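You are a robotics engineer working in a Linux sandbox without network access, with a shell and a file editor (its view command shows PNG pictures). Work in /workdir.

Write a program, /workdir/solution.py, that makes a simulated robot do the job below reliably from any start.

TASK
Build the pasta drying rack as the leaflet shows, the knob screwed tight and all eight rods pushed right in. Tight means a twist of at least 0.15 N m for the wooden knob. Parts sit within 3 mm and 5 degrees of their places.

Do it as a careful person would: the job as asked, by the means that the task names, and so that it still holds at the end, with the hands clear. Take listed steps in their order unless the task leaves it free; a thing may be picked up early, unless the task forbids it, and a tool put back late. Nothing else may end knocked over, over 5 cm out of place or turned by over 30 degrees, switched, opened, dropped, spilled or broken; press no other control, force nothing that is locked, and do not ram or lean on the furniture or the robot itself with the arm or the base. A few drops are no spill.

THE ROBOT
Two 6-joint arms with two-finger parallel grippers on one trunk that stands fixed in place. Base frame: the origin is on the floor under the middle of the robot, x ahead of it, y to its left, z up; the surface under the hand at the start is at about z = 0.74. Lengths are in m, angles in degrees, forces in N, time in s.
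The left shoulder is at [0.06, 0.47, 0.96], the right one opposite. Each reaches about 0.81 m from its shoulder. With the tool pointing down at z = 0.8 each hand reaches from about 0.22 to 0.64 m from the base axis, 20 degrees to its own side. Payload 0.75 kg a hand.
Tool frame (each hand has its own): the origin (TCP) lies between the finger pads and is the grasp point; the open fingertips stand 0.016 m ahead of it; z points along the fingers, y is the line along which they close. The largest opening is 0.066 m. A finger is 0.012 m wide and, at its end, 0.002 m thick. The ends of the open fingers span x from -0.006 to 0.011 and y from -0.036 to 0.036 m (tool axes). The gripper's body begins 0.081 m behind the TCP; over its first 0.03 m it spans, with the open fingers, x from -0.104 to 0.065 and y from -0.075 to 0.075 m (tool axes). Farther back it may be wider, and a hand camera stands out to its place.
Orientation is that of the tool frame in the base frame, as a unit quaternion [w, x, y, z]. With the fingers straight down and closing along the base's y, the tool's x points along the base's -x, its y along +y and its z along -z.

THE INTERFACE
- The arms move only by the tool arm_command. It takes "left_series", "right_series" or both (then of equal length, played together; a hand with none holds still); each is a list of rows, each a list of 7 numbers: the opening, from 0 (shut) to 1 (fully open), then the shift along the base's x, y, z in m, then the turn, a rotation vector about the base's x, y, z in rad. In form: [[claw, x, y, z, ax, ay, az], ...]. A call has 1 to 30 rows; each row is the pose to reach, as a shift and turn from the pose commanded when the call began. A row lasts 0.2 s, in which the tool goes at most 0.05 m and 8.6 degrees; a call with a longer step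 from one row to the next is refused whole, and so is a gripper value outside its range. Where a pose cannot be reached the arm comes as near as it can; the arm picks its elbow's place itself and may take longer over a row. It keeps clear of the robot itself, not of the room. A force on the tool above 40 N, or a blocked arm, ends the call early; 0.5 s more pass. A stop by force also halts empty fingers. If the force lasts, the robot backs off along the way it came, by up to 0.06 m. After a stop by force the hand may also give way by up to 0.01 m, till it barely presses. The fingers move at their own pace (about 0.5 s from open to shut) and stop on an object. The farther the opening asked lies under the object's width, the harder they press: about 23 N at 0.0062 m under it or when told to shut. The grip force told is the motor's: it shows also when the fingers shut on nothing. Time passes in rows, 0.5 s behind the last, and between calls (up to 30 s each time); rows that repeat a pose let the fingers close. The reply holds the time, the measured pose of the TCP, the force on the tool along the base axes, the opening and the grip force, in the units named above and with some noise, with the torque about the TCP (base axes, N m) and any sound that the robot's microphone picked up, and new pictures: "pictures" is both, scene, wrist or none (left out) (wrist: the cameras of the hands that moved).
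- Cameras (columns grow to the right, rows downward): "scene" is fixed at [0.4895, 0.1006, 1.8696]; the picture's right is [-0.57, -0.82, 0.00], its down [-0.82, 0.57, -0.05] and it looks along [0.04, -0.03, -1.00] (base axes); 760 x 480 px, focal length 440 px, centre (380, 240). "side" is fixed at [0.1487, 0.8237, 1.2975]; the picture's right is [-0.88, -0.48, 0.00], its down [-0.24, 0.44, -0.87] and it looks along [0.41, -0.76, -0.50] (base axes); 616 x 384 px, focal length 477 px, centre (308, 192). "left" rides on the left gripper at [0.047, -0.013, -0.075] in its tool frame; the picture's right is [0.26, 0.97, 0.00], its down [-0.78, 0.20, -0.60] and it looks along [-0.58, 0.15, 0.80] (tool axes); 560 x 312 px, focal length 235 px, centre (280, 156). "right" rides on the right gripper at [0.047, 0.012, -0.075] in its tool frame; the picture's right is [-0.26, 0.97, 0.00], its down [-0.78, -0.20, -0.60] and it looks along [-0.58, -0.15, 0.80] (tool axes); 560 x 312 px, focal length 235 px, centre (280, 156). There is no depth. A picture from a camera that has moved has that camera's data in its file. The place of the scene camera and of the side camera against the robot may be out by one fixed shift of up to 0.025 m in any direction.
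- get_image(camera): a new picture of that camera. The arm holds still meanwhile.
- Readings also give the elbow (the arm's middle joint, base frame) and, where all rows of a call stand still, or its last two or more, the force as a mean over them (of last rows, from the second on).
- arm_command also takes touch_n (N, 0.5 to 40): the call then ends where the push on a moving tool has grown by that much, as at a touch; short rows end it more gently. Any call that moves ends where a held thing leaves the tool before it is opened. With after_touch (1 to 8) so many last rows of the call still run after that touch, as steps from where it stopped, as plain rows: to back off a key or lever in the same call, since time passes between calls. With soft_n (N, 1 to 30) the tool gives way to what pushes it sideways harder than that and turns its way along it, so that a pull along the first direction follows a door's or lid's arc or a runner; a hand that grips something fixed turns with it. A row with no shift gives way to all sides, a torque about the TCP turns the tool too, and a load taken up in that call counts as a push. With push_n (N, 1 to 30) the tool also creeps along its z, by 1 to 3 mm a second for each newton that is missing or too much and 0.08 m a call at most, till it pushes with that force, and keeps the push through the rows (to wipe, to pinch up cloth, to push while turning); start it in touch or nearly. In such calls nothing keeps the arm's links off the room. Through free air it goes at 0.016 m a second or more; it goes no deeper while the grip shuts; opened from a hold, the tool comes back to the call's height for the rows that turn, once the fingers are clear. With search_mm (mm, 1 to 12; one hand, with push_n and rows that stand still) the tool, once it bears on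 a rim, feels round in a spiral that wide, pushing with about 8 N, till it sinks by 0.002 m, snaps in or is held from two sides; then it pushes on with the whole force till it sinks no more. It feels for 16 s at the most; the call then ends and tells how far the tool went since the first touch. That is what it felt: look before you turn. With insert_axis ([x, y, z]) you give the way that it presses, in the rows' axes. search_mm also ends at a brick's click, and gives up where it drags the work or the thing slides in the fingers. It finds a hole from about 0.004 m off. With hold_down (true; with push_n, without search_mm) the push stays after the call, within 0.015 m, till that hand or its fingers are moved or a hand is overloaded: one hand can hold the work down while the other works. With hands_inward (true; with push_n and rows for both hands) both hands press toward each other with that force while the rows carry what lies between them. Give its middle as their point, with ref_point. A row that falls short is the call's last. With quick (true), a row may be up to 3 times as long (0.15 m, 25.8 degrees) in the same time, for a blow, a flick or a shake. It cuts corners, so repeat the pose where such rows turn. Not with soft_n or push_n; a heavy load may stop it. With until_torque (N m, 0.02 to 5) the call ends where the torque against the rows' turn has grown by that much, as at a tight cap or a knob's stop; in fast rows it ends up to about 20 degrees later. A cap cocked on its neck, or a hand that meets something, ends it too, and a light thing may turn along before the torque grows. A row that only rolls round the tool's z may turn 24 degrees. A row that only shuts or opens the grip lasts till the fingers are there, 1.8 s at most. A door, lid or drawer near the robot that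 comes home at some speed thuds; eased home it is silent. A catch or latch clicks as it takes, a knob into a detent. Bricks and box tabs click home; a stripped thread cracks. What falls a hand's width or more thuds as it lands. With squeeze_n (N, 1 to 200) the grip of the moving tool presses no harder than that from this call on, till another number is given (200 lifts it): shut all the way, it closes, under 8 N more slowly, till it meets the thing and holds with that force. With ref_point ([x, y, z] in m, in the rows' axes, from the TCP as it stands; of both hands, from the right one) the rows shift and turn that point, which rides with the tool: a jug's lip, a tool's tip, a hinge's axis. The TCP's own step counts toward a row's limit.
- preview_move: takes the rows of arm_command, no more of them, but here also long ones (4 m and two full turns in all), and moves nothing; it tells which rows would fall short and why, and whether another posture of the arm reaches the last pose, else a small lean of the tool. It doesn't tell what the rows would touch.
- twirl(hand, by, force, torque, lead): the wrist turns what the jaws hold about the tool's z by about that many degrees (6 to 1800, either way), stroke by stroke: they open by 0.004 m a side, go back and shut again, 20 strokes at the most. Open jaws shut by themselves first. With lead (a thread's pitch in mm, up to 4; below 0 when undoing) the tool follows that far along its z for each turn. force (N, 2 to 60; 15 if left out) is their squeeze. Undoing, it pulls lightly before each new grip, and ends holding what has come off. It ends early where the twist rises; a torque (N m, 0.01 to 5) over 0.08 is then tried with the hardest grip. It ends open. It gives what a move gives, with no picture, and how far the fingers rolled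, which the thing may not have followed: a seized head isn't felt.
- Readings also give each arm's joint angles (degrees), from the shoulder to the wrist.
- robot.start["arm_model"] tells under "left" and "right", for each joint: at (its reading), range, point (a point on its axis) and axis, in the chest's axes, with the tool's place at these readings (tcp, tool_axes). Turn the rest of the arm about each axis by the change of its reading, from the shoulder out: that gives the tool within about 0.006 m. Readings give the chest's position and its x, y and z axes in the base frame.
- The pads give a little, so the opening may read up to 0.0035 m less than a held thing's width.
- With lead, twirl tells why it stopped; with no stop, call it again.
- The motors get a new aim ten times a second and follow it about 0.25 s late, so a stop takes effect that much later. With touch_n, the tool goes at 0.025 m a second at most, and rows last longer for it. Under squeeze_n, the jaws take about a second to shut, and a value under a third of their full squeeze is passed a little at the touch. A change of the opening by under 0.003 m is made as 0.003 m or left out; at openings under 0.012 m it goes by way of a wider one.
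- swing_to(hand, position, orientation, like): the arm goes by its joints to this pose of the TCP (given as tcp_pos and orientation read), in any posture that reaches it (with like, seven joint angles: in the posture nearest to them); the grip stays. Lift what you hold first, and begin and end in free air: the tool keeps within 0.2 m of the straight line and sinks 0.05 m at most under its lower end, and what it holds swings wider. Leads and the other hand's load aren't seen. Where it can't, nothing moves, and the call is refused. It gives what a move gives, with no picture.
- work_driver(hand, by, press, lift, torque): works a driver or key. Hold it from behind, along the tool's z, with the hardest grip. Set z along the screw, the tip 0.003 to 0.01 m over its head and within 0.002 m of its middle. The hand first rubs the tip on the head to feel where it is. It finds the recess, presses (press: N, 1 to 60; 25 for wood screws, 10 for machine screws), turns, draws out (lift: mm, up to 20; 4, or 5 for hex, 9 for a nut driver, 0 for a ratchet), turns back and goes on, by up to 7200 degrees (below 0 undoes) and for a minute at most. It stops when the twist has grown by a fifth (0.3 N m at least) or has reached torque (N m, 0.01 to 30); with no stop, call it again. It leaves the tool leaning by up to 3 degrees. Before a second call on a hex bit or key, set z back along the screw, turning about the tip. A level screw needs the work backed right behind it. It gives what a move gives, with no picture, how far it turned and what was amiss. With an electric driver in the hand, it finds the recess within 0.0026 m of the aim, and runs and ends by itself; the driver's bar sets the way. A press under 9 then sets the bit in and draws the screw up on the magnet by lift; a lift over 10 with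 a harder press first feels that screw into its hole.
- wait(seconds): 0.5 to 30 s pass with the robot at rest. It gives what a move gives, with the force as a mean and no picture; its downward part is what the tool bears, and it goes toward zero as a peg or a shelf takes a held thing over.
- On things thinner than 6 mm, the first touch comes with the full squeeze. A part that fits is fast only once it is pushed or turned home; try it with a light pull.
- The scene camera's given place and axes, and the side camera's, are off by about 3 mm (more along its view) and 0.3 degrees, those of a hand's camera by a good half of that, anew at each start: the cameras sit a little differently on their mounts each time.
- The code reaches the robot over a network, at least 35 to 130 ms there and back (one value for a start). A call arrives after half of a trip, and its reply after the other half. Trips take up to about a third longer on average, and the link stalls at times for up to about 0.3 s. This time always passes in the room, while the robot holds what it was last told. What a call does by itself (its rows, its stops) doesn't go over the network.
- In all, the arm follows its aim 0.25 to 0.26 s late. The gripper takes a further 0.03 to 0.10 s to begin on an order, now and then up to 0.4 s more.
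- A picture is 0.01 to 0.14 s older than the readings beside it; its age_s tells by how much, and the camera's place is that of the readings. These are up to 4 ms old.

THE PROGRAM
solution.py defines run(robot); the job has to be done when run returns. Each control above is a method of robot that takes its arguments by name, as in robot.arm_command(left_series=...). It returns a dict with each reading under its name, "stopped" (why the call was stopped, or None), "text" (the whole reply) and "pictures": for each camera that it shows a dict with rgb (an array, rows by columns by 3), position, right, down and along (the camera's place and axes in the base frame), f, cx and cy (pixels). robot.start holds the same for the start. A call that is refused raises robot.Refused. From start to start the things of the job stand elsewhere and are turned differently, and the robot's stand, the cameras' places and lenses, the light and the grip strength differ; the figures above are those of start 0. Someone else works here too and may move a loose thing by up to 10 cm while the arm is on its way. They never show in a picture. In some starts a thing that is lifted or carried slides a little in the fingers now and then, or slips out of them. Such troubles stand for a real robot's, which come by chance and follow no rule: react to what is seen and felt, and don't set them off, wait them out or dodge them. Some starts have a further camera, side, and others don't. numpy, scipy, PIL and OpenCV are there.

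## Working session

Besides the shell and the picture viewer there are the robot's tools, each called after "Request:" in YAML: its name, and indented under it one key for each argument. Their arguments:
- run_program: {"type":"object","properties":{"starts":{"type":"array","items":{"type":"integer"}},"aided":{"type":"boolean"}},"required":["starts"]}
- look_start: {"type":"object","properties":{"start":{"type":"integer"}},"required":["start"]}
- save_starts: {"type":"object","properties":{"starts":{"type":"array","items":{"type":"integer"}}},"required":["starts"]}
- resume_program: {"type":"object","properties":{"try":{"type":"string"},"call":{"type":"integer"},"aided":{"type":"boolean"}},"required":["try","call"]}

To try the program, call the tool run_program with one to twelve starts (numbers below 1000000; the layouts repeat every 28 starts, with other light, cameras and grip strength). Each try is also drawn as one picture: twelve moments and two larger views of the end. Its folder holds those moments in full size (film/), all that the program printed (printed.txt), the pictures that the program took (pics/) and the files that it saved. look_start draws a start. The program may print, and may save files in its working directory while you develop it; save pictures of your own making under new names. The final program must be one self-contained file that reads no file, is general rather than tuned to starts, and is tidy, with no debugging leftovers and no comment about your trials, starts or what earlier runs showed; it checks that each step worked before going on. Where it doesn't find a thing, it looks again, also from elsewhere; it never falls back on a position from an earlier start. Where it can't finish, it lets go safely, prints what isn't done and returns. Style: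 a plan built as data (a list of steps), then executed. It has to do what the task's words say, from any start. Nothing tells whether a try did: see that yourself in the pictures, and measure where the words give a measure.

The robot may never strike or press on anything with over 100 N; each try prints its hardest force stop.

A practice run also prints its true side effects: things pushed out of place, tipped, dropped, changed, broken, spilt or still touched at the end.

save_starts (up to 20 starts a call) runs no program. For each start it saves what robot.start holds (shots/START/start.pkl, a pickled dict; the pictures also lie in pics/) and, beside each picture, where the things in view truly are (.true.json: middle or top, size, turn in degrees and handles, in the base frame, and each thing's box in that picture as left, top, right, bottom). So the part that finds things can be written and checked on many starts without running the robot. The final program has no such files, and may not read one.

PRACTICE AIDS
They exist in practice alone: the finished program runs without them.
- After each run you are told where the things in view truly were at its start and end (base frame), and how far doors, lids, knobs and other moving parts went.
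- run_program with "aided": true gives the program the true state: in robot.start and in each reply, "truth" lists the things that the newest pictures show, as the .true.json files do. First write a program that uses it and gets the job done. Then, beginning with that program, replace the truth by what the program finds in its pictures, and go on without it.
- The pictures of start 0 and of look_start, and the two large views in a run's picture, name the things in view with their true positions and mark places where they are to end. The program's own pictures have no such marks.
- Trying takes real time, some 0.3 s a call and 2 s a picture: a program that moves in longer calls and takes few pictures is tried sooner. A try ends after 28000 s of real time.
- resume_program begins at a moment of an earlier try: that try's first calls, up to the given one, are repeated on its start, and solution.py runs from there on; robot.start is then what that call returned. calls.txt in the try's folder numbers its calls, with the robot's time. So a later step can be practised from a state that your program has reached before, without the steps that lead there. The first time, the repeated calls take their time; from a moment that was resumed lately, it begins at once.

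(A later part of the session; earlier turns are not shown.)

```bash
cd /workdir; cat dev/src/30_fit.py dev/src/35_space.py
```

```text
# ---------------------------------------------------------------- fitting shapes to pictures

TINTING = np.array([[1 / 3, 1, 0], [1 / 3, -1, 1], [1 / 3, 0, -1]], np.float32)


class Unknown:
    """Numbers to be found, each with the spread that is expected of it."""

    def __init__(self, spread):
        self.spread = np.maximum(np.array(spread, float), 1e-7)
        self.value = np.zeros(len(self.spread))
        self.expected = np.zeros(len(self.spread))
        self.doubt = np.diag(self.spread ** 2)


def spread(across, along, tip, spin):
    """Spread of a pose: shifts across and along its z in mm, turns across and about its z in degrees."""
    return np.r_[np.array([across, across, along]) / 1000, np.array([tip, tip, spin]) * DEG]


def carried(offset):
    """Turns a small step of a pose into the step of what is fixed to it at this offset."""
    return np.block([[offset.R.T, -offset.R.T @ skew(offset.p)], [np.zeros((3, 3)), offset.R.T]])


class Guess:
    """A pose that depends on unknowns, and on the pose of a parent if it has one."""

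    def __init__(self, base, own=None, parent=None, terms=()):
        self.base, self.parent = base, parent
        self.own = None if own is None else Unknown(own)
        self.terms = list(terms) + ([] if own is None else [(self.own, np.eye(6))])

    def relative(self):
        return self.base.nudged(sum((M @ unknown.value for unknown, M in self.terms), np.zeros(6)))

    def pose(self):
        return self.relative() if self.parent is None else self.parent.pose() @ self.relative()

    def dependence(self):
        if self.parent is None:
            return self.terms
        return self.terms + [(unknown, carried(self.relative()) @ M) for unknown, M in self.parent.dependence()]


def hidden(eye, points, solids):
    """Which points lie behind or in one of the boxes."""
    blocked = np.zeros(len(points), bool)
    for at, half in solids:
        start, way = at.local(eye), (points - eye) @ at.R
        way = np.where(np.abs(way) < 1e-9, 1e-9, way)
        near, far = (0.0003 - half - start) / way, (half - 0.0003 - start) / way
        enter, leave = np.minimum(near, far).max(1), np.maximum(near, far).min(1)
        blocked |= (enter < leave) & (enter < 1) & (enter > 0)
    return blocked


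class View:
    """One picture and the pose of its camera."""

    def __init__(self, picture, camera):
        self.image = cv2.GaussianBlur(picture["rgb"].astype(np.float32), (0, 0), 0.7)
        self.f = picture["f"]
        self.centre = np.array([picture["cx"], picture["cy"]]) - 0.5
        self.camera = camera
        self.clear = np.zeros(self.image.shape[:2], np.uint8)
        self.clear[3:-3, 3:-3] = 1
        self.solids, self.hands, self.maps = [], {}, {}
        dx, dy = (cv2.Sobel(self.image, cv2.CV_32F, *order, scale=0.125) for order in ((1, 0), (0, 1)))
        self.tensor = [cv2.GaussianBlur((a * b).sum(2), (0, 0), 0.8) for a, b in ((dx, dx), (dx, dy), (dy, dy))]
        self.grain = max(2.0, 1.3 * float(np.sqrt(np.median(self.tensor[0] + self.tensor[2]))))

    def project(self, points, camera=None):
        seen = (camera or self.camera).local(points)
        return seen[..., :2] / np.maximum(seen[..., 2:], 1e-3) * self.f + self.centre

    def shows(self, pixels):
        rows, columns = self.clear.shape
        return self.clear[np.clip(pixels[..., 1] + 0.5, 0, rows - 1).astype(int),
                          np.clip(pixels[..., 0] + 0.5, 0, columns - 1).astype(int)] > 0

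    def mask_fingers(self, tool, opening):
        covered = np.zeros_like(self.clear)
        for hull, side in itertools.product(FINGER_HULLS, (1, -1)):
            pixels = self.project(tool((hull + opening / 2 * EY) * (1, side, 1)))
            cv2.fillConvexPoly(covered, cv2.convexHull(np.round(pixels).astype(np.int32)), 1)
        self.clear &= 1 - cv2.dilate(covered, np.ones((5, 5), np.uint8))

    def edge_map(self, reach):
        """For eight directions, how near each pixel is to an edge across that direction."""
        if reach not in self.maps:
            xx, xy, yy = self.tensor
            layers = []
            for angle in np.arange(8) * np.pi / 8:
                lead = np.maximum(np.cos(2 * angle) * (xx - yy) + np.sin(2 * angle) * 2 * xy - 0.6 * (xx + yy), 0) * 2.5
                layer = (lead / (lead + (2 * self.grain) ** 2) * self.clear).astype(np.float32)
                if reach > 1:
                    layer = cv2.dilate(cv2.blur(layer, (3, 3)), np.ones((reach | 1, reach | 1), np.uint8))
                    layer = cv2.GaussianBlur(layer, (0, 0), reach / 2.5)
                layer = np.where(self.clear > 0, layer, 0.6 * layer + 0.15)
                layers.append(layer.astype(np.float16))
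            self.maps[reach] = np.array(layers)
        return self.maps[reach]

    def find_edges(self, pixels, normals, reach):
        """How far along each normal the likeliest edge lies, and how clear it is."""
        steps = np.arange(-reach - 1, reach + 1.01, 0.5)
        along = normals[:, ::-1] * (1, -1)
        profile = 0
        for offset in (-1.5, 0, 1.5):
            grid = ((pixels + offset * along)[:, None] + normals[:, None] * steps[:, None]).astype(np.float32)
            profile = profile + cv2.remap(self.image, grid[..., 0], grid[..., 1], cv2.INTER_LINEAR,
                                          borderMode=cv2.BORDER_REPLICATE) / 3
        slope = np.linalg.norm(profile[:, 2:] - profile[:, :-2], axis=2)
        before, here, after = slope[:, :-2], slope[:, 1:-1], slope[:, 2:]
        clarity = here ** 2 / (here ** 2 + (1.5 * self.grain) ** 2) * ((here >= before) & (here > after))
        k = (clarity * here ** 0.25 * np.exp(-0.5 * (steps[2:-2] / (0.6 * reach)) ** 2)).argmax(1)
        pick = np.arange(len(k)), k
        bend = np.minimum(before[pick] - 2 * here[pick] + after[pick], -1e-6)
        distance = steps[2:-2][k] + np.clip(0.25 * (before[pick] - after[pick]) / bend, -0.5, 0.5)
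        return distance, clarity[pick] * self.shows(pixels + normals * distance[:, None])


def rod_evidence(view, pose, steps):
    """For each of the steps along a rod's axis, how much the view's edges and colours speak for the rod's being there."""
    axis = pose(np.outer(steps, UP))
    side = unit(np.cross(pose.R[:, 2], view.camera.p - axis))[:, None]
    angles = np.array([-90, 90, -40, -20, 0, 20, 40])[:, None] * DEG
    points = axis[:, None] + ROD_RADIUS * (np.cos(angles) * np.cross(side, pose.R[:, 2]) + np.sin(angles) * side)
    pixels = view.project(points).astype(np.float32)
    shown = view.shows(pixels) & (view.camera.local(points)[..., 2] > 0.015)
    shown &= ~hidden(view.camera.p, points.reshape(-1, 3), view.solids).reshape(shown.shape)
    along = np.gradient(pixels[:, 4], axis=0)
    distance, clarity = view.find_edges(pixels[:, :2].reshape(-1, 2), np.repeat(unit(along)[:, ::-1] * (1, -1), 2, 0), 2)
    support = np.full(shown.shape, 0.4)
    support[:, :2] = (clarity * np.exp(-0.5 * distance ** 2)).reshape(-1, 2)
    colours = np.log(cv2.remap(view.image, pixels[..., 0], pixels[..., 1], cv2.INTER_LINEAR) + 8) @ TINTING
    for end, line in itertools.product((1, -1), range(2, 7)):
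        sure, half = np.nonzero(shown[:, line] & (np.abs(steps) < 0.06))[0][::end][-20:], steps * end >= 0
        if len(sure) > 5:
            apart = (colours[half, line] - np.median(colours[sure, line], 0)) / (0.25, 0.05, 0.06)
            support[half, line] = np.exp(-0.5 * (apart ** 2).sum(1))
    return ((support - 0.4) * shown) @ np.repeat([1 / 2, 1 / 5], (2, 5)) * np.minimum(np.linalg.norm(along, axis=1), 1.5)


class Fit:
    """Finds the unknowns for which the shapes' edges lie on the pictures' edges.

    Each sighting is (view, guess of its camera, [(name, shape, guess of its pose), ...]).
    """

    def __init__(self, sightings):
        self.sightings = sightings
        self.slots, size = {}, 0
        for _, camera, bodies in sightings:
            for guess in [camera] + [body[2] for body in bodies]:
                for unknown, _ in guess.dependence():
                    if unknown not in self.slots:
                        self.slots[unknown] = slice(size, size + len(unknown.spread))
                        size += len(unknown.spread)
        self.spread = np.concatenate([unknown.spread for unknown in self.slots])
        self.random = np.random.default_rng(0)
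        self.match, self.seen, self.score = {}, {}, 0.0

    def get(self):
        return np.concatenate([unknown.value - unknown.expected for unknown in self.slots]) / self.spread

    def put(self, x):
        for unknown, slot in self.slots.items():
            unknown.value = unknown.expected + x[slot] * unknown.spread

    def samples(self, view, camera, bodies, gap):
        """Visible edge points: pixels, normals, their change with the unknowns, body names, points per edge."""
        eye = camera.pose()
        poses = [guess.pose() for _, _, guess in bodies]
        solids = view.solids + [(pose @ at, half) for pose, body in zip(poses, bodies) for at, half in body[1].solids]
        found = []
        for (name, shape, guess), pose in zip(bodies, poses):
            local, ways, counts = shape.outline(pose.local(eye.p), gap / view.f)
            points = pose(local)
            keep = (eye.local(points)[:, 2] > 0.015) & view.shows(view.project(points, eye))
            keep[keep] = ~hidden(eye.p, points[keep], solids)
            local, ways, counts, seen = local[keep], ways[keep], counts[keep], eye.local(points[keep])
            lens = np.zeros((len(seen), 2, 3))
            lens[:, 0, 0] = lens[:, 1, 1] = 1
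            lens[:, :, 2] = -seen[:, :2] / seen[:, 2:]
            lens *= view.f / seen[:, 2, None, None]
            moved = lens @ (eye.R.T @ pose.R)
            by_body = np.concatenate([moved, np.cross(local[:, None], moved)], 2)
            by_camera = -np.concatenate([lens, np.cross(seen[:, None], lens)], 2)
            J = np.zeros((len(seen), 2, len(self.spread)))
            for change, source in ((by_body, guess), (by_camera, camera)):
                for unknown, M in source.dependence():
                    J[..., self.slots[unknown]] += change @ (M * unknown.spread)
            normals = unit(np.einsum("nij,nj->ni", moved, ways))[:, ::-1] * (1, -1)
            found.append((view.project(points[keep], eye), normals, J, np.full(len(seen), name), counts))
        return [np.concatenate(column) for column in zip(*found)]

    def refine(self, reaches=(4, 3, 2, 2)):
        x = self.get()
        for reach in reaches:
            rows = []
            for view, camera, bodies in self.sightings:
                pixels, normals, J, names, counts = self.samples(view, camera, bodies, 3)
                if len(pixels):
                    rows.append((*view.find_edges(pixels, normals, reach), np.einsum("ni,nij->nj", normals, J), names, counts))
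            if not rows:
                self.match, self.seen, self.score = {}, {}, -np.inf
                return self
            distance, clarity, J, names, counts = (np.concatenate(column) for column in zip(*rows))
            step, width = np.zeros(len(x)), reach / 3.5
            for _ in range(6):
                weight = clarity ** 2 / (1 + ((distance - J @ step) / width) ** 2) ** 2 / (0.4 * width ** 2 + 0.02 * counts)
                H = J.T @ (J * weight[:, None]) + np.eye(len(x))
                step = np.linalg.solve(H, J.T @ (weight * distance) - x)
            x = x + step
            self.put(x)
        agree = clarity * np.exp(-0.5 * ((distance - J @ step) / 0.7) ** 2)
        self.match = {name: float(agree[names == name].mean()) for name in set(names)}
        self.seen = {name: float(agree[names == name].sum()) for name in set(names)}
        self.score = float((agree - 0.25).sum() - x @ x / 2)
        doubt = np.linalg.inv(H) * np.outer(self.spread, self.spread)
        for unknown, slot in self.slots.items():
            unknown.doubt = doubt[slot, slot]
        return self

    def candidates(self, count):
        """A few different values of the unknowns that suit the pictures, by a narrowing random search."""
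        x0 = self.get()
        parts = [(view, *self.samples(view, camera, bodies, 5)[:3]) for view, camera, bodies in self.sightings]
        parts = [part for part in parts if len(part[1])]
        if not parts:
            return []
        J = np.concatenate([np.einsum("ni,nij->nj", part[2], part[3]) for part in parts])
        gains, axes = np.linalg.eigh(J.T @ J / len(J))
        gains = np.sqrt(np.maximum(gains, 1e-9))
        swarm = self.random.normal(size=(2500, len(x0))) * self.random.uniform(0.3, 1.3, (2500, 1))
        for reach in [r for r in (16, 8, 4) if r < gains[-1]] + [4, 2, 2, 1]:
            score = -(swarm ** 2).sum(1) / 2
            for view, pixels, normals, slope in parts:
                layers = view.edge_map(reach)
                moved = pixels + 0.5 + ((swarm - x0) @ slope.reshape(-1, len(x0)).T).reshape(len(swarm), -1, 2)
                layer = np.round(np.arctan2(normals[:, 1], normals[:, 0]) / (np.pi / 8)).astype(int) % 8
                score += layers[layer, np.clip(moved[..., 1], 0, layers.shape[1] - 1).astype(int),
                                np.clip(moved[..., 0], 0, layers.shape[2] - 1).astype(int)].sum(1, dtype=np.float32)
            swarm, best = swarm[np.argsort(-score)[:400]], []
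            while len(swarm) and len(best) < 24:
                best.append(swarm[0])
                swarm = swarm[np.linalg.norm((swarm - swarm[0]) @ axes * gains, axis=1) > 0.6 * reach + 0.6]
            best = np.array(best)
            jitter = self.random.normal(size=(1200, len(x0))) * np.minimum(0.5, 0.4 * reach / gains) @ axes.T
            swarm = np.vstack([best, best[(len(best) * self.random.random(1200) ** 2).astype(int)] + jitter])
        return list(best[:count])

    def search(self, count=4):
        results = []
        for x in [self.get()] + self.candidates(count):
            self.put(x)
            results.append((self.refine((4, 2.5, 2)).score, self.get()))
        self.put(max(results, key=lambda result: result[0])[1])
        return self.refine((2, 2))


# ---------------------------------------------------------------- keeping clear of things

def span(x, y, z):
    """A box from its limits in mm."""
    limits = np.array([sorted(x), sorted(y), sorted(z)]) / 1000
    return Pose(limits.mean(1)), (limits[:, 1] - limits[:, 0]) / 2


HAND_BODY = [span((-27, 27), (-76, 76), (-108, -78)), span((-33, 33), (-35, 35), (-215, -108)),
             span((-108, -52), (-24, 24), (-150, -96)), span((-52, -27), (-15, 15), (-150, -112)),
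             span((27, 66), (-25, 25), (-104, -72))]
FINGER = [((-25, 25), (5, 29), (-78, -30)), ((-18, 17), (1, 22), (-30, -8)), ((-12, 12), (0, 14), (-8, 8)),
          ((-8, 8), (0, 8), (8, 15)), ((-6, 6), (0, 4), (15, 20))]


def finger_boxes(opening):
    return [span(x, side * (np.array(y) + opening * 500), z) for side in (1, -1) for x, y, z in FINGER]


def limb(a, b, half):
    z = unit(b - a)
    y = unit([-z[1], z[0] + 1e-9, 0])
    return Pose((a + b) / 2, np.array([skew(y) @ z, y, z]).T), np.array([half, half, norm(b - a) / 2 + 0.02])


def arm_boxes(arm, q, opening):
    """Boxes round the upper arm, the forearm, the hand's body and its fingers."""
    tool, points, _ = arm.chain.frames(q)
    points = points + arm.shift
    return [limb(points[1], points[2], 0.05), limb(points[2], points[3], 0.038)] + \
        placed(tool.shifted(arm.shift), HAND_BODY + finger_boxes(opening))


def stacked(boxes):
    return np.array([at.p for at, _ in boxes]), np.array([at.R for at, _ in boxes]), np.array([half for _, half in boxes])


def gaps_between(mine, theirs, most=0.08):
    """For each box of one stack, a lower bound on its distance from another stack; below 0 they overlap."""
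    (p, R, a), (o, S, b) = mine, theirs
    beyond = np.maximum(np.abs(np.einsum("mij,nmi->nmj", S, p[:, None] - o)) - b, 0)
    i, j = np.nonzero(np.linalg.norm(beyond, axis=2) - np.linalg.norm(a, axis=1)[:, None] < most)
    A, B = R[i].transpose(0, 2, 1), S[j].transpose(0, 2, 1)
    crossed = A[:, :, None, [1, 2, 0]] * B[:, None, :, [2, 0, 1]] - A[:, :, None, [2, 0, 1]] * B[:, None, :, [1, 2, 0]]
    axes = np.concatenate([A, B, unit(crossed.reshape(-1, 9, 3) + 1e-9)], 1)
    apart = np.abs(axes @ (o[j] - p[i])[..., None]) - np.abs(axes @ R[i]) @ a[i][..., None] - np.abs(axes @ S[j]) @ b[j][..., None]
    gaps = np.full(len(p), most)
    np.minimum.at(gaps, i, apart.max(1)[:, 0])
    return gaps


class Space:
    """The room that one arm has, with its fingers at an opening and perhaps a load."""

    SWEEP = np.array([0.65, 0.65, 0.5, 0.25, 0.3, 0.15])

    def __init__(self, arm, opening, obstacles, load=()):
        self.arm = arm
        self.kit = stacked([(at, half + 0.006) for at, half in HAND_BODY] + finger_boxes(opening) + list(load))
        self.obstacles = stacked(obstacles)
        self.low = np.maximum(arm.chain.low + 7 * DEG, np.array([-100, -70, 24, -180, 12, -180]) * DEG) + arm.zero
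        self.high = np.minimum(arm.chain.high - DEG, np.array([100, 90, 155, 168, 114, 168]) * DEG) + arm.zero

    def gaps(self, q):
        tool, points, axes = self.arm.chain.frames(q)
        points = points + self.arm.shift
        limbs = stacked([limb(points[1], points[2], 0.056), limb(points[2], points[3], 0.044)])
        kit = tool(self.kit[0]) + self.arm.shift, tool.R @ self.kit[1], self.kit[2]
        off_waist_axis = (points[3] - points[0]) @ np.cross(axes[1], UP) - 0.07
        return np.r_[gaps_between([np.concatenate(pair) for pair in zip(limbs, kit)], self.obstacles), off_waist_axis]

    def gap(self, q):
        return self.gaps(q).min()

    def awkward(self, q):
        """How near the joints are to a straight wrist, a straight elbow or their limits."""
        shortfalls = np.r_[(30 * DEG - q[4]) / (10 * DEG), (58 * DEG - q[2]) / (14 * DEG),
                           1 - np.minimum(q - self.low, self.high - q) / (15 * DEG)]
        return float((np.maximum(shortfalls, 0) ** 2).sum())

    def rate(self, poses, least=0.0015, limit=np.inf):
        """The cost of passing through the poses, and the joint angles at each; or None."""
        chain = list(itertools.takewhile(self.allows, map(self.arm.posture, poses)))
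        if len(chain) < len(poses) or np.abs(np.diff(chain, axis=0)).max(initial=0) > 1.3:
            return None
        cost = max(map(self.awkward, chain))
        if cost >= limit:
            return None
        gaps = np.min([self.gaps(q) for q in chain], 0)
        cost += (max(0, 0.02 - gaps[:2 + len(HAND_BODY)].min()) / 0.01) ** 2
        return (cost, chain) if gaps.min() > least and cost < limit else None

    def allows(self, q):
        return q is not None and bool(np.all(q > self.low) and np.all(q < self.high))

    def length(self, a, b):
        return np.linalg.norm((b - a) * self.SWEEP, axis=-1)

    def advance(self, a, b, margin):
        """The share of the way from a to b that keeps the margin."""
        length, share, good = max(self.length(a, b), 1e-6), 0.0, 0.0
        while True:
            spare = self.gap(a + (b - a) * share) - margin(a + (b - a) * share)
            if spare < 0 or share == 1:
                return good if spare < 0 else 1.0
            good, share = share, min(1.0, share + max(0.7 * spare, 0.008) / length)

    def route(self, start, goal):
        """Joint angles to pass, in straight joint moves, with as much clearance as is to be had."""
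        for clearance, growth, effort in ((0.025, 0.12, 250), (0.018, 0.05, 300), (0.01, 0.02, 600)):
            path = self.grow(start, goal, clearance, growth, effort)
            if path:
                return path
        raise Trouble(f"the {self.arm.name} arm finds no free way")

    def grow(self, start, goal, clearance, growth, effort):
        """A route by two random trees that grow together; or None."""
        ends = [(q, self.gap(q) - 0.002) for q in (start, goal)]

        def margin(q):
            return min(clearance, *(gap + growth * self.length(q, end) for end, gap in ends))

        def cleared(a, b):
            return self.advance(a, b, margin) == 1

        if cleared(start, goal):
            return [start, goal]
        random = np.random.default_rng(1)
        trees = [[[start]], [[goal]]]
        for count in range(effort):
            grown, other = trees[count % 2], trees[1 - count % 2]
            middle = start + (goal - start) * random.random()
            aim = middle + random.normal(size=6) * random.uniform(0.02, 0.1 + count / 1000) / self.SWEEP
            aim, tips = np.clip(aim - (0, 0.15, 0, 0, 0, 0), self.low, self.high), []
            for tree in (grown, other):
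                branch = tree[int(np.argmin(self.length(np.array([way[-1] for way in tree]), aim)))]
                share = self.advance(branch[-1], aim, margin)
                if share == 0:
                    break
                aim = branch[-1] + (aim - branch[-1]) * share
                tree.append(branch + [aim])
                tips.append(tree[-1])
            if len(tips) == 2 and share == 1:
                path = tips[0] + tips[1][-2::-1]
                return self.shortened(path if count % 2 == 0 else path[::-1], cleared, random)
        return None

    def shortened(self, path, cleared, random):
        for _ in range(40):
            if len(path) > 2:
                i, j = sorted(random.choice(len(path) - 1, 2, replace=False))
                a, b = (path[k] + (path[k + 1] - path[k]) * np.clip(random.uniform(-0.5, 1.5), 0, 1) for k in (i, j))
                if cleared(a, b):
                    path = path[:i + 1] + [a, b] + path[j + 1:]
                    path = path[:1] + [q for before, q in zip(path, path[1:]) if self.length(before, q) > 1e-9]
        kept = path[:1]
        for q, after in zip(path[1:], path[2:]):
            if not cleared(kept[-1], after):
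                kept.append(q)
        return kept + path[-1:]

    def travel(self, path):
        arm, run = self.arm, []
        for a, b in zip(path, path[1:]):
            count = int(max(self.length(a, b) / 0.04, np.abs(b - a).max() / (7 * DEG))) + 1
            run += [a + (b - a) * (i + 1) / count for i in range(count)]
        arm.force = np.zeros(3)
        arm.follow(run)
        if np.abs(arm.q - arm.aim).max() > 12 * DEG:
            arm.rest()
            raise Trouble(f"the {arm.name} arm was held up on its way")
```

```bash
cd /workdir; cat dev/src/40_world.py dev/src/45_search.py
```

```text
# ---------------------------------------------------------------- what the robot knows of the room

TABLE = 0.74
FURNITURE = [span((100, 1400), (-1200, 1200), (300, 1000 * TABLE)), span((-300, 190), (-700, 700), (300, 850))]
VIEW_JITTER, VIEW_ERROR = spread(0.6, 0.6, 0.13, 0.13), spread(1.5, 1.5, 0.25, 0.25)
GRIP_DEPTH = 0.008
PLAY = {"post": spread(0.2, 0.4, 0.7, 1.0), "pale hub": spread(0.25, 0.4, 0.5, 1.2), "dark hub": spread(0.25, 0.5, 0.5, 1.2),
        "spacer": spread(0.25, 0.4, 0.5, 1.2), "knob": spread(0.5, 2, 2, 0)}
DROOP = 2.3 * DEG
FAINTNESS = {"knob": 0.13}


def camera_pose(picture):
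    U, _, V = np.linalg.svd(np.array([picture["right"], picture["down"], picture["along"]], float).T)
    return Pose(picture["position"], U @ V)


class Thing:
    """A thing on the table, or carried by a hand or another thing, from which its place then counts."""

    def __init__(self, name, place):
        self.name, self.place, self.carrier, self.seat = name, place, None, None
        self.missing, self.tumbled, self.entered, self.order = False, False, False, None
        self.kind = name.rstrip("0123456789 ")
        self.shape = SHAPES[self.kind]

    @property
    def pose(self):
        return self.place if self.carrier is None else self.carrier.pose @ self.place

    @property
    def arm(self):
        return self.carrier if isinstance(self.carrier, Arm) else None

    def rests_on(self, other):
        return self is other or isinstance(self.carrier, Thing) and self.carrier.rests_on(other)

    def pose_in(self, view):
        return view.tools[self.arm.name] @ self.place if self.arm else self.pose

    def hand_over(self, carrier, seat=None):
        pose = self.pose
        self.carrier, self.seat, self.entered = carrier, seat, False
        self.place = pose if carrier is None else carrier.pose.inv() @ pose

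    def lose(self):
        self.hand_over(None)
        self.missing = True

    def freedom(self, wide):
        """The unknown of its place, and how that moves it; 'wide' widens the ways in which it can slide."""
        if self.arm:
            swivel = 2.0 * wide if self.kind == "knob" else 0.7
            slide = 0.05 if self.entered else 1.5 * wide
            unknown = Unknown(np.r_[np.array([slide, 0.5, slide]) / 1000, np.array([swivel, 1.5 * wide, swivel]) * DEG])
            return unknown, carried(self.place.shifted(-GRIP_DEPTH * UP))
        if self.carrier is None:
            height, tip = (2 * wide, 1.5 * wide) if self.tumbled else (0.8, 0.7 if self.kind == "post" else 0.3)
            spin = min(wide * max(1.0, 0.05 / self.shape.bulk[0][1].max()), 15)
            return Unknown(spread(2 * wide, height, tip, spin)), carried(Pose(R=self.place.R))
        if self.kind == "rod":
            out, down = unit(self.seat.p * (1, 1, 0)), -np.sign(self.carrier.pose.R[2, 2]) * UP
            tip = Pose(self.seat.p - out * ROD_LENGTH / 2, np.c_[down, np.cross(out, down), out])
            unknown = Unknown(np.r_[np.array([0.3, 0.2, 2 * wide]) / 1000, np.array([1.5, 0.7, 0]) * DEG])
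            change, resting = carried(tip.inv() @ self.seat), tip @ Pose(R=ry(DROOP)) @ tip.inv() @ self.seat
        else:
            unknown = Unknown(PLAY[self.kind] * ((1, 1, 1, wide, wide, 1) if self.kind == "post" else (1, 1, wide, 1, 1, 1)))
            change, resting = np.eye(6), self.seat
        unknown.expected = np.linalg.solve(change, self.place.step_to(resting))
        return unknown, change


class Shot:
    """A picture with the joint readings of its moment."""

    def __init__(self, world, name, picture):
        self.name, self.picture = name, picture
        self.joints = {hand: arm.read_q() for hand, arm in world.arms.items()}
        self.openings = {hand: arm.opening for hand, arm in world.arms.items()}
        if name in HANDS:
            chain, q = world.arms[name].chain, self.joints[name]
            tool, read = camera_pose(picture) @ world.told_mounts[name].inv(), chain.pose(q)
            J = chain.jacobian(q, read.p)
            miss = np.r_[tool.p - read.p, rotvec(tool.R @ read.R.T)]
            self.joints[name] = q + J.T @ np.linalg.solve(J @ J.T + 1e-4 * np.eye(6), miss)


class World:
    """Where the cameras and the things are."""

    def __init__(self, link):
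        self.link = link
        self.arms = {hand: Arm(link, hand) for hand in HANDS}
        pictures = link.reading["pictures"]
        self.told_mounts = {hand: arm.read_pose().inv() @ camera_pose(pictures[hand]) for hand, arm in self.arms.items()}
        self.mounts = dict(self.told_mounts)
        self.overhead = camera_pose(pictures["scene"])
        self.things = {}

    def all(self, kind):
        return [thing for thing in self.things.values() if thing.kind == kind]

    def nearest_arm(self, point):
        return min(self.arms.values(), key=lambda arm: norm(arm.chain.shoulder - point))

    def other(self, arm):
        return next(other for other in self.arms.values() if other is not arm)

    def held(self, arm):
        return [thing for thing in self.things.values() if thing.arm is arm]

    def shoot(self, name):
        return Shot(self, name, self.link.call("get_image", camera=name)["pictures"][name])

    def view(self, shot):
        """The shot as the present calibration explains it."""
        joints = {hand: shot.joints[hand] + arm.zero for hand, arm in self.arms.items()}
        tools = {hand: arm.chain.pose(joints[hand]).shifted(arm.shift) for hand, arm in self.arms.items()}
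        view = View(shot.picture, tools[shot.name] @ self.mounts[shot.name] if shot.name in HANDS else self.overhead)
        view.name, view.tools, view.joints = shot.name, tools, joints
        for hand, arm in self.arms.items():
            if hand == shot.name:
                view.mask_fingers(tools[hand], shot.openings[hand])
            else:
                view.solids += arm_boxes(arm, joints[hand], shot.openings[hand])
        return view

    def look(self, name):
        return self.view(self.shoot(name))

    def screened(self, view, sought):
        """The view in which all things but the sought ones only hide what is behind them."""
        view = copy.copy(view)
        view.solids = view.solids + [box for thing in self.things.values() if thing not in sought and not thing.missing
                                     for box in placed(thing.pose_in(view), thing.shape.solids)]
        return view

    def sighting(self, view, camera, guesses):
        return self.screened(view, guesses), camera, [(thing.name, thing.shape, guess) for thing, guess in guesses.items()]

    def locate(self, views, things, wide=1.0):
        """Fits the things to the views, as the first view's arm has it; the fit's 'places' are the result."""
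        things = list(things)
        for thing in things:
            if isinstance(thing.carrier, Thing) and thing.carrier not in things:
                things.append(thing.carrier)
        guesses = {thing: Guess(thing.place, terms=[thing.freedom(wide)]) for thing in things}
        for thing, guess in guesses.items():
            guess.parent = guesses.get(thing.carrier)
        sightings = []
        for view in views:
            here = {thing: Guess(thing.place, None, Guess(view.tools[thing.arm.name]), guess.terms) if thing.arm else guess
                    for thing, guess in guesses.items()}
            sightings.append(self.sighting(view, Guess(view.camera, None if view is views[0] else VIEW_ERROR), here))
        fit = Fit(sightings).search()
        fit.places = {thing: guess.relative() for thing, guess in guesses.items()}
        note("locate", [v.name for v in views], wide, {t.name: (round(fit.match.get(t.name, 0), 2), round(fit.seen.get(t.name, 0)), (g.terms[0][0].value / spread(1, 1, 1, 1)).round(1).tolist()) for t, g in guesses.items()})
        keep_fit(fit, "locate")
        return fit

    def see(self, views, wanted, others=(), wides=(1.0, 4.0), witnessed=False, least=0.5):
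        """Updates the things' places; tells whether the wanted ones were found and, if 'witnessed', one of the others."""
        best, bar = None, 0.0
        for wide in wides:
            fit = self.locate(views, [*wanted, *others], wide)
            matches = [fit.match[thing.name] + FAINTNESS.get(thing.kind, 0) if fit.seen.get(thing.name, 0) > 10 else 0
                       for thing in [*wanted, *others]]
            matches = matches[:len(wanted)] + ([max(matches[len(wanted):])] if witnessed else [])
            if min(matches) > least and sum(matches) > bar:
                best, bar = fit, sum(matches) + 0.08
            if best and min(matches) > 0.68:
                break
        if best:
            for thing, place in best.places.items():
                if thing in wanted or thing.kind != "rod":
                    thing.place = place
            for view, (_, camera, _) in zip(views, best.sightings):
                view.camera = camera.pose()
        return best is not None

    def find_ends(self, views, rod):
        """Shifts a rod along its axis if the views clearly show its ends elsewhere."""
        steps = np.arange(-125, 126) / 1000
        evidence = sum(rod_evidence(self.screened(view, [rod]), rod.pose_in(view), steps) for view in views)
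        scores = np.convolve(evidence, np.abs(steps[40:-40]) <= ROD_LENGTH / 2, "valid")
        shifts = steps[85:-85]
        gains = scores - scores[shifts == 0] - 50 * np.abs(shifts)
        shift = shifts[gains.argmax()]
        note("ends", rod.name, round(shift * 1e3), round(gains.max(), 1), gains.max() > 2.5 + 280 * abs(shift))
        if gains.max() > 2.5 + 280 * abs(shift):
            rod.place = rod.place @ Pose(shift * UP)

    def gauge(self, views, rod):
        """Updates a rod in its hub from views of the rack; tells whether they show how far it stands out."""
        unknown, change = rod.freedom(3)
        guess = Guess(rod.place, None, Guess(rod.carrier.pose), [(unknown, change)])
        fit = Fit([self.sighting(view, Guess(view.camera), {rod: guess}) for view in views]).search()
        note("gauge", rod.name, round(fit.match.get(rod.name, 0), 2), round(np.sqrt(unknown.doubt[2, 2]) * 1e3, 2), round(norm(guess.relative().p[:2]) * 1e3, 1))
        keep_fit(fit, "gauge")
        if fit.match.get(rod.name, 0) < 0.5:
            return False
        rod.place = guess.relative()
        return unknown.doubt[2, 2] < 0.00065 ** 2

    def obstacles(self, arm, ignore=(), other_at=None):
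        """Boxes round all that the arm has to keep clear of."""
        other = self.other(arm)
        boxes = FURNITURE + [box for thing in self.things.values() if not thing.arm and thing not in ignore
                             for box in placed(thing.pose, thing.shape.bulk)]
        for q in [other.aim] if other_at is None else other_at:
            boxes += [(at, half + 0.006) for at, half in arm_boxes(other, q, other.opening)]
            boxes += [box for thing in self.held(other) for box in placed(other.tool(q) @ thing.place, thing.shape.bulk)]
        return boxes

    def space(self, arm, ignore=(), opening=None, other_at=None):
        load = [box for thing in self.held(arm) if thing not in ignore for box in placed(thing.place, thing.shape.bulk)]
        return Space(arm, arm.opening if opening is None else opening, self.obstacles(arm, ignore, other_at), load)

    def travel(self, arm, q):
        """Moves the arm to the joint angles, and the other arm out of its way first."""
        if np.abs(q - arm.aim).max() < 0.1 * DEG:
            return
        if self.space(arm).gap(q) < min(0.012, self.space(arm, other_at=[]).gap(q)):
            self.park(self.other(arm))
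        try:
            path = self.space(arm).route(arm.aim, q)
        except Trouble:
            self.park(self.other(arm))
            path = self.space(arm).route(arm.aim, q)
        self.space(arm).travel(path)

    def park(self, arm):
        """Draws the arm back to its own side, out of the overhead camera's way."""
        pose = Pose((0.27, arm.chain.shoulder[1] * 1.1, 1.08), tool_axes(-arm.chain.sense * 15 * DEG, 30 * DEG))
        q, space = arm.solve(pose), self.space(arm)
        if np.abs(q - arm.aim).max() > 6 * DEG:
            space.travel(space.route(arm.aim, q))

    def sight(self, arm, point, azimuth, tilt, roll, distance):
        """Takes a picture with the hand's camera from about this direction, or None where the arm has no room."""
        space, side = self.space(arm), arm.chain.sense
        for farther, steeper in itertools.product((0, 0.04, 0.08), (0, 12, 24, 36)):
            R = tool_axes(heading(point - arm.chain.shoulder) + side * azimuth * DEG, (tilt + steeper) * DEG, side * roll * DEG)
            q = arm.posture(Pose(point - R @ (-0.04, 0, distance + farther), R))
            if space.allows(q) and q[4] > 20 * DEG and space.gap(q) > 0.05:
                self.travel(arm, q)
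                return self.shoot(arm.name)
        return None


# ---------------------------------------------------------------- searching the table

WORK_AREA = np.array([(0.22, -0.72), (0.95, 0.72)])
ANY = 9.0


def tint(brightness, redness, yellowness):
    """Ranges of a colour's brightness, red over green and green over blue, as logarithms against the table's."""
    return np.array([brightness, redness, yellowness]).T


PALE = tint((0.2, ANY), (-0.17, -0.03), (-0.2, 0.03))
REDDISH = tint((-1.0, 0.0), (0.17, 0.45), (-0.2, 0.25))
BORE = tint((-ANY, -0.8), (-ANY, ANY), (-ANY, ANY)), Shape().box(0.003, 0.003, HUB_HEIGHT - 0.004, HUB_HEIGHT - 0.003)
COLOURS = {
    "leaflet": [(tint((-0.2, ANY), (-0.27, -0.13), (-0.4, -0.2)), None)],
    "foot": [(tint((0.2, ANY), (-0.3, -0.2), (-0.45, -0.3)), None)],
    "spacer": [(tint((-0.8, 0.5), (-0.9, -0.36), (-0.45, -0.15)), None)],
    "pale hub": [(PALE, None), BORE], "dark hub": [(REDDISH, None), BORE], "knob": [(tint((-1.4, 0.45), (0.28, 0.6), (-0.2, 0.55)), None)],
    "rods on rest": [(PALE, None)], "rod": [(PALE, None)], "post": [(PALE, None)],
    "post in holder": [
        (tint((-0.45, -0.15), (0.035, 0.11), (-0.07, 0.08)), Shape().box(HOLDER_HALF, HOLDER_HALF, 0.029, 0.03)),
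        (tint((-0.3, ANY), (-0.2, -0.02), (-0.2, 0.15)), Shape().box(0.008, 0.008, 0.06, 0.25)),
        (tint((-1.0, ANY), (-0.35, -0.13), (-0.5, -0.24)), Shape().box(0.001, 0.001, 0.273, 0.279))],
}


def tints(view):
    tint = np.log(view.image + 4) @ TINTING
    points = np.array([(x, y, TABLE) for x in np.arange(0.28, 0.75, 0.01) for y in np.arange(-0.5, 0.5, 0.01)])
    pixels = view.project(points)
    x, y = pixels[view.shows(pixels) & ~hidden(view.camera.p, points, view.solids)].round().astype(int).T
    return tint - np.median(tint[y, x], 0) if len(x) > 50 else np.zeros_like(tint)


def uncovered(view):
    """Where nothing that is known is in the way."""
    clear = view.clear.copy()
    for at, half in view.solids:
        corners = at(half * list(itertools.product((1, -1), repeat=3)))
        if view.camera.local(corners)[:, 2].min() > 0.02:
            cv2.fillConvexPoly(clear, cv2.convexHull(view.project(corners).round().astype(np.int32)), 0)
    return clear > 0


class Search:
    """Looks all over the table in one view for a kind of thing in one way of lying, by its colours and its edges."""

    def __init__(self, view, kind, resting=Pose()):
        self.view, self.kind, self.resting = view, kind, resting
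        self.random = random = np.random.default_rng(0)
        self.clear, seen = uncovered(view), tints(view)
        shape = Shape().add(SHAPES[kind], resting)
        self.size = max(half.max() for _, half in shape.bulk)
        self.patches = []
        for (low, high), part in COLOURS[kind][:None if resting.lean < 0.3 else 1]:
            apart = (seen - np.clip(seen, low, high)) / (0.1, 0.025, 0.04)
            likeness = np.where(self.clear, np.exp(-0.5 * (apart ** 2).sum(2)), 0.25)
            self.patches.append((cv2.dilate(likeness, None) if self.patches else likeness, self.within(part or shape)))
        points = self.patches[0][1]
        around = points + unit(random.normal(size=points.shape) * (1, 1, 0)) * 0.018
        self.around = around[np.linalg.norm(around[:, None, :2] - points[:, :2], axis=2).min(1) > 0.009][:70]
        lengths = np.linalg.norm(shape.edges[:, 1] - shape.edges[:, 0], axis=1)
        chosen = random.choice(len(lengths), 200 if shape.sharp.mean() > 0.6 else 600, p=lengths / lengths.sum())
        a, b, *self.faces = shape.edges[chosen].transpose(1, 0, 2)
        self.points, self.ways, self.sharp = a + (b - a) * random.random((len(a), 1)), unit(b - a), shape.sharp[chosen]

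    def within(self, shape):
        areas = np.array([np.sort(half)[1:].prod() for _, half in shape.solids])
        boxes = [shape.solids[i] for i in self.random.choice(len(areas), 1500, p=areas / areas.sum())]
        return np.array([at(half * self.random.uniform(-1, 1, 3)) for at, half in boxes])

    def pixels(self, points, places):
        """Where the points show when the thing is at each of the places (x, y, z, yaw)."""
        cos, sin, (x, y, z) = np.cos(places[:, 3:]), np.sin(places[:, 3:]), points.T
        return self.view.project(places[:, None, :3] + np.stack([cos * x - sin * y, sin * x + cos * y, z + 0 * cos], 2))

    def cells(self, pixels):
        columns, rows = np.clip(pixels + 0.5, 0, np.array(self.clear.shape[::-1]) - 1).astype(int).transpose(2, 0, 1)
        return rows, columns

    def shown(self, point):
        """The share of the thing that nothing hides when it is at the point."""
        return self.clear[self.cells(self.pixels(self.patches[0][1], np.r_[point, 0][None]))].mean()

    def contrast(self, places):
        """How much better the colours suit in the thing than round it."""
        shares = [likeness[self.cells(self.pixels(points[:20 if i else 80], places))].mean(1)
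                  for i, (likeness, points) in enumerate(self.patches)]
        shares[0] -= self.patches[0][0][self.cells(self.pixels(self.around, places))].mean(1) / len(shares)
        return np.prod(np.maximum(shares, 0) + 0.05, 0) ** (1 / len(shares))

    def edginess(self, places, reach):
        """The share of the thing's edges that have an edge of the picture near them."""
        (x, y, z), cos, sin = (self.view.camera.p - places[:, :3]).T, np.cos(places[:, 3]), np.sin(places[:, 3])
        eyes = np.c_[cos * x + sin * y, cos * y - sin * x, z]
        one, other = (eyes @ face.T - (self.points * face).sum(1) for face in self.faces)
        shown = np.where(self.sharp, np.maximum(one, other) > 0, one * other < 0)
        pixels = self.pixels(self.points, places)
        along, cells = self.pixels(self.points + 0.001 * self.ways, places) - pixels, self.cells(pixels)
        layers = np.round(np.arctan2(-along[..., 0], along[..., 1]) / (np.pi / 8)).astype(int) % 8
        return (np.where(self.clear[cells], self.view.edge_map(reach)[(layers, *cells)], 0.3) * shown).sum(1) / (shown.sum(1) + 1)

    def best(self, area=WORK_AREA, heights=lambda places: TABLE):
        """How well the likeliest pose suits the view, from 0 to 2, and that pose; by a narrowing random search."""
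        yaw = 50 * DEG if self.kind == "leaflet" else np.pi
        count = int(np.clip(60000 * np.prod(area[1] - area[0]), 3000, 60000))
        places = self.random.uniform((*area[0], 0, -yaw), (*area[1], 0, yaw), (count, 4))
        places[:, 2] = heights(places[:, :2])
        scores = np.concatenate([self.contrast(part) for part in np.array_split(places, 20)])
        places = places[np.argsort(-scores)[:count // 30]]
        for reach, step in ((4, 0.01), (4, 0.006), (2, 0.004), (2, 0.002), (1, 0.001), (1, 0)):
            places[:, :2] = np.clip(places[:, :2], *area)
            places[:, 2] = heights(places[:, :2])
            scores = self.contrast(places) + self.edginess(places, reach)
            order, best = np.argsort(-scores), []
            while len(order) and len(best) < 12:
                best.append(order[0])
                order = order[np.linalg.norm(places[order, :2] - places[order[0], :2], axis=1) > 0.012]
            leaders = places[best]
            jitter = self.random.normal(size=(120, len(best), 4)) * np.geomspace(0.05, 5, 120)[:, None, None]
            places = (leaders + jitter * step * np.array([1, 1, 0, 0.7 / self.size])).reshape(-1, 4)
        if self.sharp.mean() < 0.6 or self.kind == "leaflet":
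            return scores.max(), Pose(leaders[0, :3], rz(leaders[0, 3])) @ self.resting
        return max((self.polished(place + (0, 0, 0, spin * DEG)) for place in leaders[scores[best] > 0.7 * scores.max()][:5]
                    for spin in (0, 30, -30)), key=lambda found: found[0])

    def polished(self, place):
        start = Pose(place[:3], rz(place[3])) @ self.resting
        guess = Guess(start, terms=[(Unknown(spread(3, 0.1, 0.1, min(10, 0.6 / self.size))), carried(Pose(R=start.R)))])
        match = Fit([(self.view, Guess(self.view.camera), [(self.kind, SHAPES[self.kind], guess)])]).search(2).match
        pose = guess.pose() @ self.resting.inv()
        return self.contrast(np.r_[pose.p, pose.yaw][None])[0] + match.get(self.kind, 0), guess.pose()
```

```bash
cd /workdir; cat dev/src/50_calibrate.py dev/src/55_lookout.py
```

```text
# ---------------------------------------------------------------- finding the arms' and cameras' errors

ZERO_SPREAD = np.array([1.2, 0.6, 0.6, 3.0, 1.8, 3.0]) * DEG
ARM_SPREAD = np.r_[ZERO_SPREAD, np.full(3, 0.003)]
OVERHEAD_SPREAD = spread(13, 13, 0.35, 0.35)


def lying(thing, across, spin):
    """Spread of a thing that lies on the table, in its own axes."""
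    if thing.kind == "rod":
        return np.r_[np.array([across, 0.1, across]) / 1000, 0.03 * DEG, spin * DEG, 0]
    return spread(across, 0.05, 0.02, spin)


def by_arm_errors(arm, view):
    """How the hand camera's pose changes with the joints' zeros and the arm's place."""
    camera = view.camera
    J = np.c_[arm.chain.jacobian(view.joints[arm.name], camera.p - arm.shift), np.eye(6, 3)]
    return np.kron(np.eye(2), camera.R.T) @ J


class Calibration:
    """Looks at the things with all cameras and finds what makes the pictures agree."""

    SIGHTS = [("foot", 0, 10, 0, 0.24), ("rest", 0, 15, 0, 0.2), ("foot", 25, 35, -30, 0.17),
              ("foot", -30, 30, 70, 0.2), ("foot", -35, 45, 150, 0.22), ("rest", -20, 5, -80, 0.17),
              ("rest", 30, 30, 40, 0.2), ("rest", 0, 40, 150, 0.22), ("foot", 0, 20, -60, 0.28)]

    def __init__(self, world):
        self.world, self.shots = world, []
        self.marks = [thing for thing in world.things.values() if thing.kind not in ("leaflet", "rest") and not thing.missing]
        self.doubt = np.diag(np.r_[ARM_SPREAD, ARM_SPREAD, 0.013, 0.013] ** 2)

    def find_mount(self, hand, shots):
        """The hand camera's place, from the fingers in its pictures."""
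        mount = Guess(self.world.told_mounts[hand], spread(1.6, 3.0, 0.17, 0.17))
        sightings = [(View(shot.picture, mount.base), mount, [("fingers", finger_shape(shot.openings[hand]), Guess(Pose()))])
                     for shot in shots]
        if Fit(sightings).search().match.get("fingers", 0) > 0.4:
            self.world.mounts[hand] = mount.pose()

    def locate_camera(self, shot):
        """Searches for the things in one picture and learns from it; tells whether they were there."""
        world, arm = self.world, self.world.arms[shot.name]
        view = world.view(shot)
        H = np.zeros((6, 20))
        first = 9 * HANDS.index(arm.name)
        H[:, first:first + 9] = by_arm_errors(arm, view)
        H[:3, 18:] = -view.camera.R.T[:, :2]
        noise = np.diag(spread(2.5, 4, 0.5, 0.4) ** 2)
        step, root = Unknown(np.ones(6)), np.linalg.cholesky(H @ self.doubt @ H.T + noise)
        camera = Guess(view.camera, terms=[(step, root)])
        Fit([world.sighting(view, camera, {thing: Guess(thing.pose) for thing in self.marks})]).search(6)
        fit = Fit([world.sighting(view, camera, {thing: Guess(thing.pose, lying(thing, 3, 2)) for thing in self.marks})])
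        fit.refine((6, 4, 3, 2))
        note("cal view", shot.name, round(fit.score), step.value, {str(k): round(v, 2) for k, v in fit.match.items()})
        keep_fit(fit, "cal")
        if fit.score < 40:
            return False
        gain = self.doubt @ H.T @ np.linalg.inv(H @ self.doubt @ H.T + noise + root @ step.doubt @ root.T)
        change = gain @ root @ step.value
        self.doubt -= gain @ H @ self.doubt
        for i, each in enumerate(world.arms.values()):
            each.correct(change[9 * i:9 * i + 9])
        world.overhead = world.overhead.shifted((*change[18:], 0))
        for thing in world.things.values():
            thing.place = thing.place.shifted((*change[18:], 0))
        return True

    def adjust(self, reaches):
        """Fits the arms' errors, the overhead camera and the things to all pictures at once."""
        world = self.world
        errors = {hand: Unknown(ARM_SPREAD) for hand in HANDS}
        for hand, arm in world.arms.items():
            errors[hand].expected = -np.r_[arm.zero, arm.shift]
        overhead = Guess(world.overhead, OVERHEAD_SPREAD)
        overhead.own.expected = world.overhead.step_to(camera_pose(self.shots[0].picture))
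        guesses = {thing: Guess(thing.pose, lying(thing, 4, 3)) for thing in self.marks}
        sightings = []
        for view in map(world.view, self.shots):
            camera = overhead if view.name == "scene" else Guess(
                view.camera, VIEW_JITTER, terms=[(errors[view.name], by_arm_errors(world.arms[view.name], view))])
            shown = {thing: guess for thing, guess in guesses.items() if view.name in HANDS or thing.kind != "rod"}
            sightings.append(world.sighting(view, camera, shown))
        Fit(sightings).refine(reaches)
        for hand, arm in world.arms.items():
            arm.correct(errors[hand].value)
        before, world.overhead = world.overhead, overhead.pose()
        for thing in world.things.values():
            ray = world.overhead.R @ before.local(thing.pose.p)
            seen = Pose(world.overhead.p + ray * (thing.pose.p[2] - world.overhead.p[2]) / ray[2], thing.pose.R)
            thing.place = guesses[thing].pose() if thing in guesses else seen
        note("adjust", {h: ((a.zero / DEG).round(2).tolist(), (a.shift * 1e3).round(1).tolist()) for h, a in world.arms.items()})

    def run(self, overview):
        world = self.world
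        self.shots = [overview]
        for arm in world.arms.values():
            shots = [world.shoot(arm.name)]
            self.find_mount(arm.name, shots)
            for kind, *direction in self.SIGHTS:
                if sum(shot.name == arm.name for shot in self.shots) < 6:
                    point = min((thing.pose.p for thing in world.all(kind)), key=lambda p: norm(p - arm.chain.shoulder))
                    shot = world.sight(arm, point, *direction)
                    shots += [shot] if shot else []
                    self.shots += [shot] if shot and self.locate_camera(shot) else []
            self.find_mount(arm.name, shots)
            world.park(arm)
            if sum(shot.name == arm.name for shot in self.shots) < 3:
                raise Trouble(f"the {arm.name} camera does not find the parts")
            self.adjust((8, 6, 4, 3, 2))
        self.adjust((4, 3, 2, 2))


# ---------------------------------------------------------------- finding things, and finding them again

FOUND, SURE = 1.05, 1.15
ON_ITS_SIDE = {"pale hub": HUB_HALF, "dark hub": HUB_HALF, "spacer": SPACER_HALF, "knob": 0.0102,
               "post": POST_HALF, "rod": ROD_RADIUS}


def restings(kind):
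    """The ways in which a thing can lie on a level top."""
    lying = [Pose((0, 0, ON_ITS_SIDE[kind]), ry((74 if kind == "knob" else 90) * DEG))] if kind in ON_ITS_SIDE else []
    return lying if kind in ("post", "rod") else [Pose()] + lying


def square(point, half):
    return np.clip([point[:2] - half, point[:2] + half], *WORK_AREA)


class Lookout:
    """Keeps track of the things that lie loose on the table."""

    def __init__(self, world):
        self.world = world

    def survey(self):
        world = self.world
        world.things = {}
        for arm in world.arms.values():
            arm.rest()
            world.park(arm)
        overview = world.shoot("scene")
        groups = [(kind, {kind: Pose()}) for kind in ("leaflet", "foot")]
        groups += [("rods on rest", {f"rest {i + 1}": Pose(), **{f"rod {4 * i + j + 1}": ON_REST[j] for j in range(4)}})
                   for i in range(2)]
        groups += [(kind, {kind: Pose()}) for kind in ("spacer", "dark hub", "knob", "pale hub")]
        groups += [("post in holder", {"holder": Pose(), "post": IN_HOLDER})]
        for kind, members in groups:
            quality, pose = Search(world.screened(world.view(overview), ()), kind).best()
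            note("survey", kind, round(quality, 2), pose.p, round(pose.yaw / DEG))
            for name, offset in members.items():
                world.things[name] = Thing(name, pose @ offset)
                world.things[name].missing = quality < FOUND and kind != "leaflet"
        Calibration(world).run(overview)
        for kind, members in groups:
            things = [world.things[name] for name in members]
            if things[0].missing:
                pose, _ = self.hunt(things, [(kind, Pose())])
                for thing, offset in zip(things, members.values()):
                    thing.place, thing.missing = pose @ offset, False

    def heights(self, places):
        """The height of what a thing would lie on at each of the places."""
        heights, points = np.full(len(places), TABLE), np.c_[places, np.full(len(places), TABLE)]
        for kind, half, top in (("rest", (0.065, 0.08), ROD_REST_HEIGHT - ROD_RADIUS), ("foot", FOOT_HALF, FOOT_HEIGHT)):
            for thing in self.world.all(kind):
                heights[np.all(np.abs(thing.pose.local(points)[:, :2]) < half, 1) & (not thing.missing)] = TABLE + top
        return heights

    def search(self, view, things, ways, area=WORK_AREA):
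        """How well the likeliest of the ways (kind, resting) suits the view, its pose and its kind."""
        view = self.world.screened(view, [other for other in self.world.things.values()
                                          if other.kind == "rest" or any(map(other.rests_on, things))])
        found = [(*Search(view, kind, resting).best(area, self.heights), kind) for kind, resting in ways]
        note("search", view.name, [(kind, round(q, 2), pose.p.round(3).tolist()) for q, pose, kind in found])
        return max(found, key=lambda each: each[0])

    def hunt(self, things, ways):
        """Searches from above, then with the hands' cameras at the likeliest spots and all over the table."""
        world, last, found = self.world, things[0].pose.p * (1, 1, 0) + TABLE * UP, []
        for arm in world.arms.values():
            world.park(arm)
        view = world.look("scene")
        for _ in range(3):
            found.append(self.search(view, things, ways))
            view.solids = view.solids + placed(found[-1][1], SHAPES[found[-1][2]].bulk)
        grid = [np.array([x, y, TABLE]) for x in (0.4, 0.7) for y in (-0.42, -0.14, 0.14, 0.42)]
        spots = [(pose.p, 0.04) for quality, pose, _ in found if quality > 0.85]
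        spots += [(spot, 0.22) for spot in [last] + sorted(grid, key=lambda spot: norm(spot - last))]
        for spot, half in spots:
            arm = world.nearest_arm(spot)
            shot = world.sight(world.other(arm) if world.held(arm) else arm, spot, 0, 15, 0, 0.22)
            if shot:
                found.append(self.search(world.view(shot), things, ways, square(spot, half)))
                if found[-1][0] > SURE:
                    return found[-1][1:]
        quality, pose, kind = max(found, key=lambda each: each[0])
        if quality < FOUND:
            raise Trouble(f"the {things[0].name} is nowhere to be seen")
        return pose, kind

    def retrieve(self, thing):
        """Finds a thing that was moved or has fallen."""
        things, ways = [thing], [(thing.kind, resting) for resting in restings(thing.kind)]
        if thing.kind == "post":
            things, ways = things + self.world.all("holder"), ways + [("post in holder", Pose())]
        pose, kind = self.hunt(things, ways)
        if kind == "post in holder":
            things[1].place, pose = pose, pose @ IN_HOLDER
        if kind == "foot":
            pose = pose @ Pose(R=rz(thing.pose.yaw - pose.yaw - wrap(thing.pose.yaw - pose.yaw, np.pi / 2)))
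        thing.place, thing.missing, thing.tumbled = pose, False, kind not in ("foot", "post in holder")

    def review(self):
        """Looks from above whether the loose parts are still where they were, and finds those that are not."""
        world = self.world
        view = world.look("scene")
        for thing in world.things.values():
            if thing.carrier is None and thing.kind in COLOURS and thing.kind not in ("leaflet", "rod"):
                standing = thing.kind == "post" and not thing.tumbled
                things = [world.things["holder"], thing] if standing else [thing]
                pose = things[0].pose
                screened = world.screened(view, [other for other in world.things.values() if any(map(other.rests_on, things))])
                search = Search(screened, "post in holder" if standing else thing.kind, Pose(R=pose.R) if thing.tumbled else Pose())
                if not thing.missing and search.shown(pose.p) > 0.9:
                    quality = search.best(square(pose.p, 0.012), lambda places: pose.p[2])[0]
                    note("review", thing.name, round(quality, 2))
                    thing.missing = quality < 0.8
        for thing in world.things.values():
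            if thing.missing:
                self.retrieve(thing)
```

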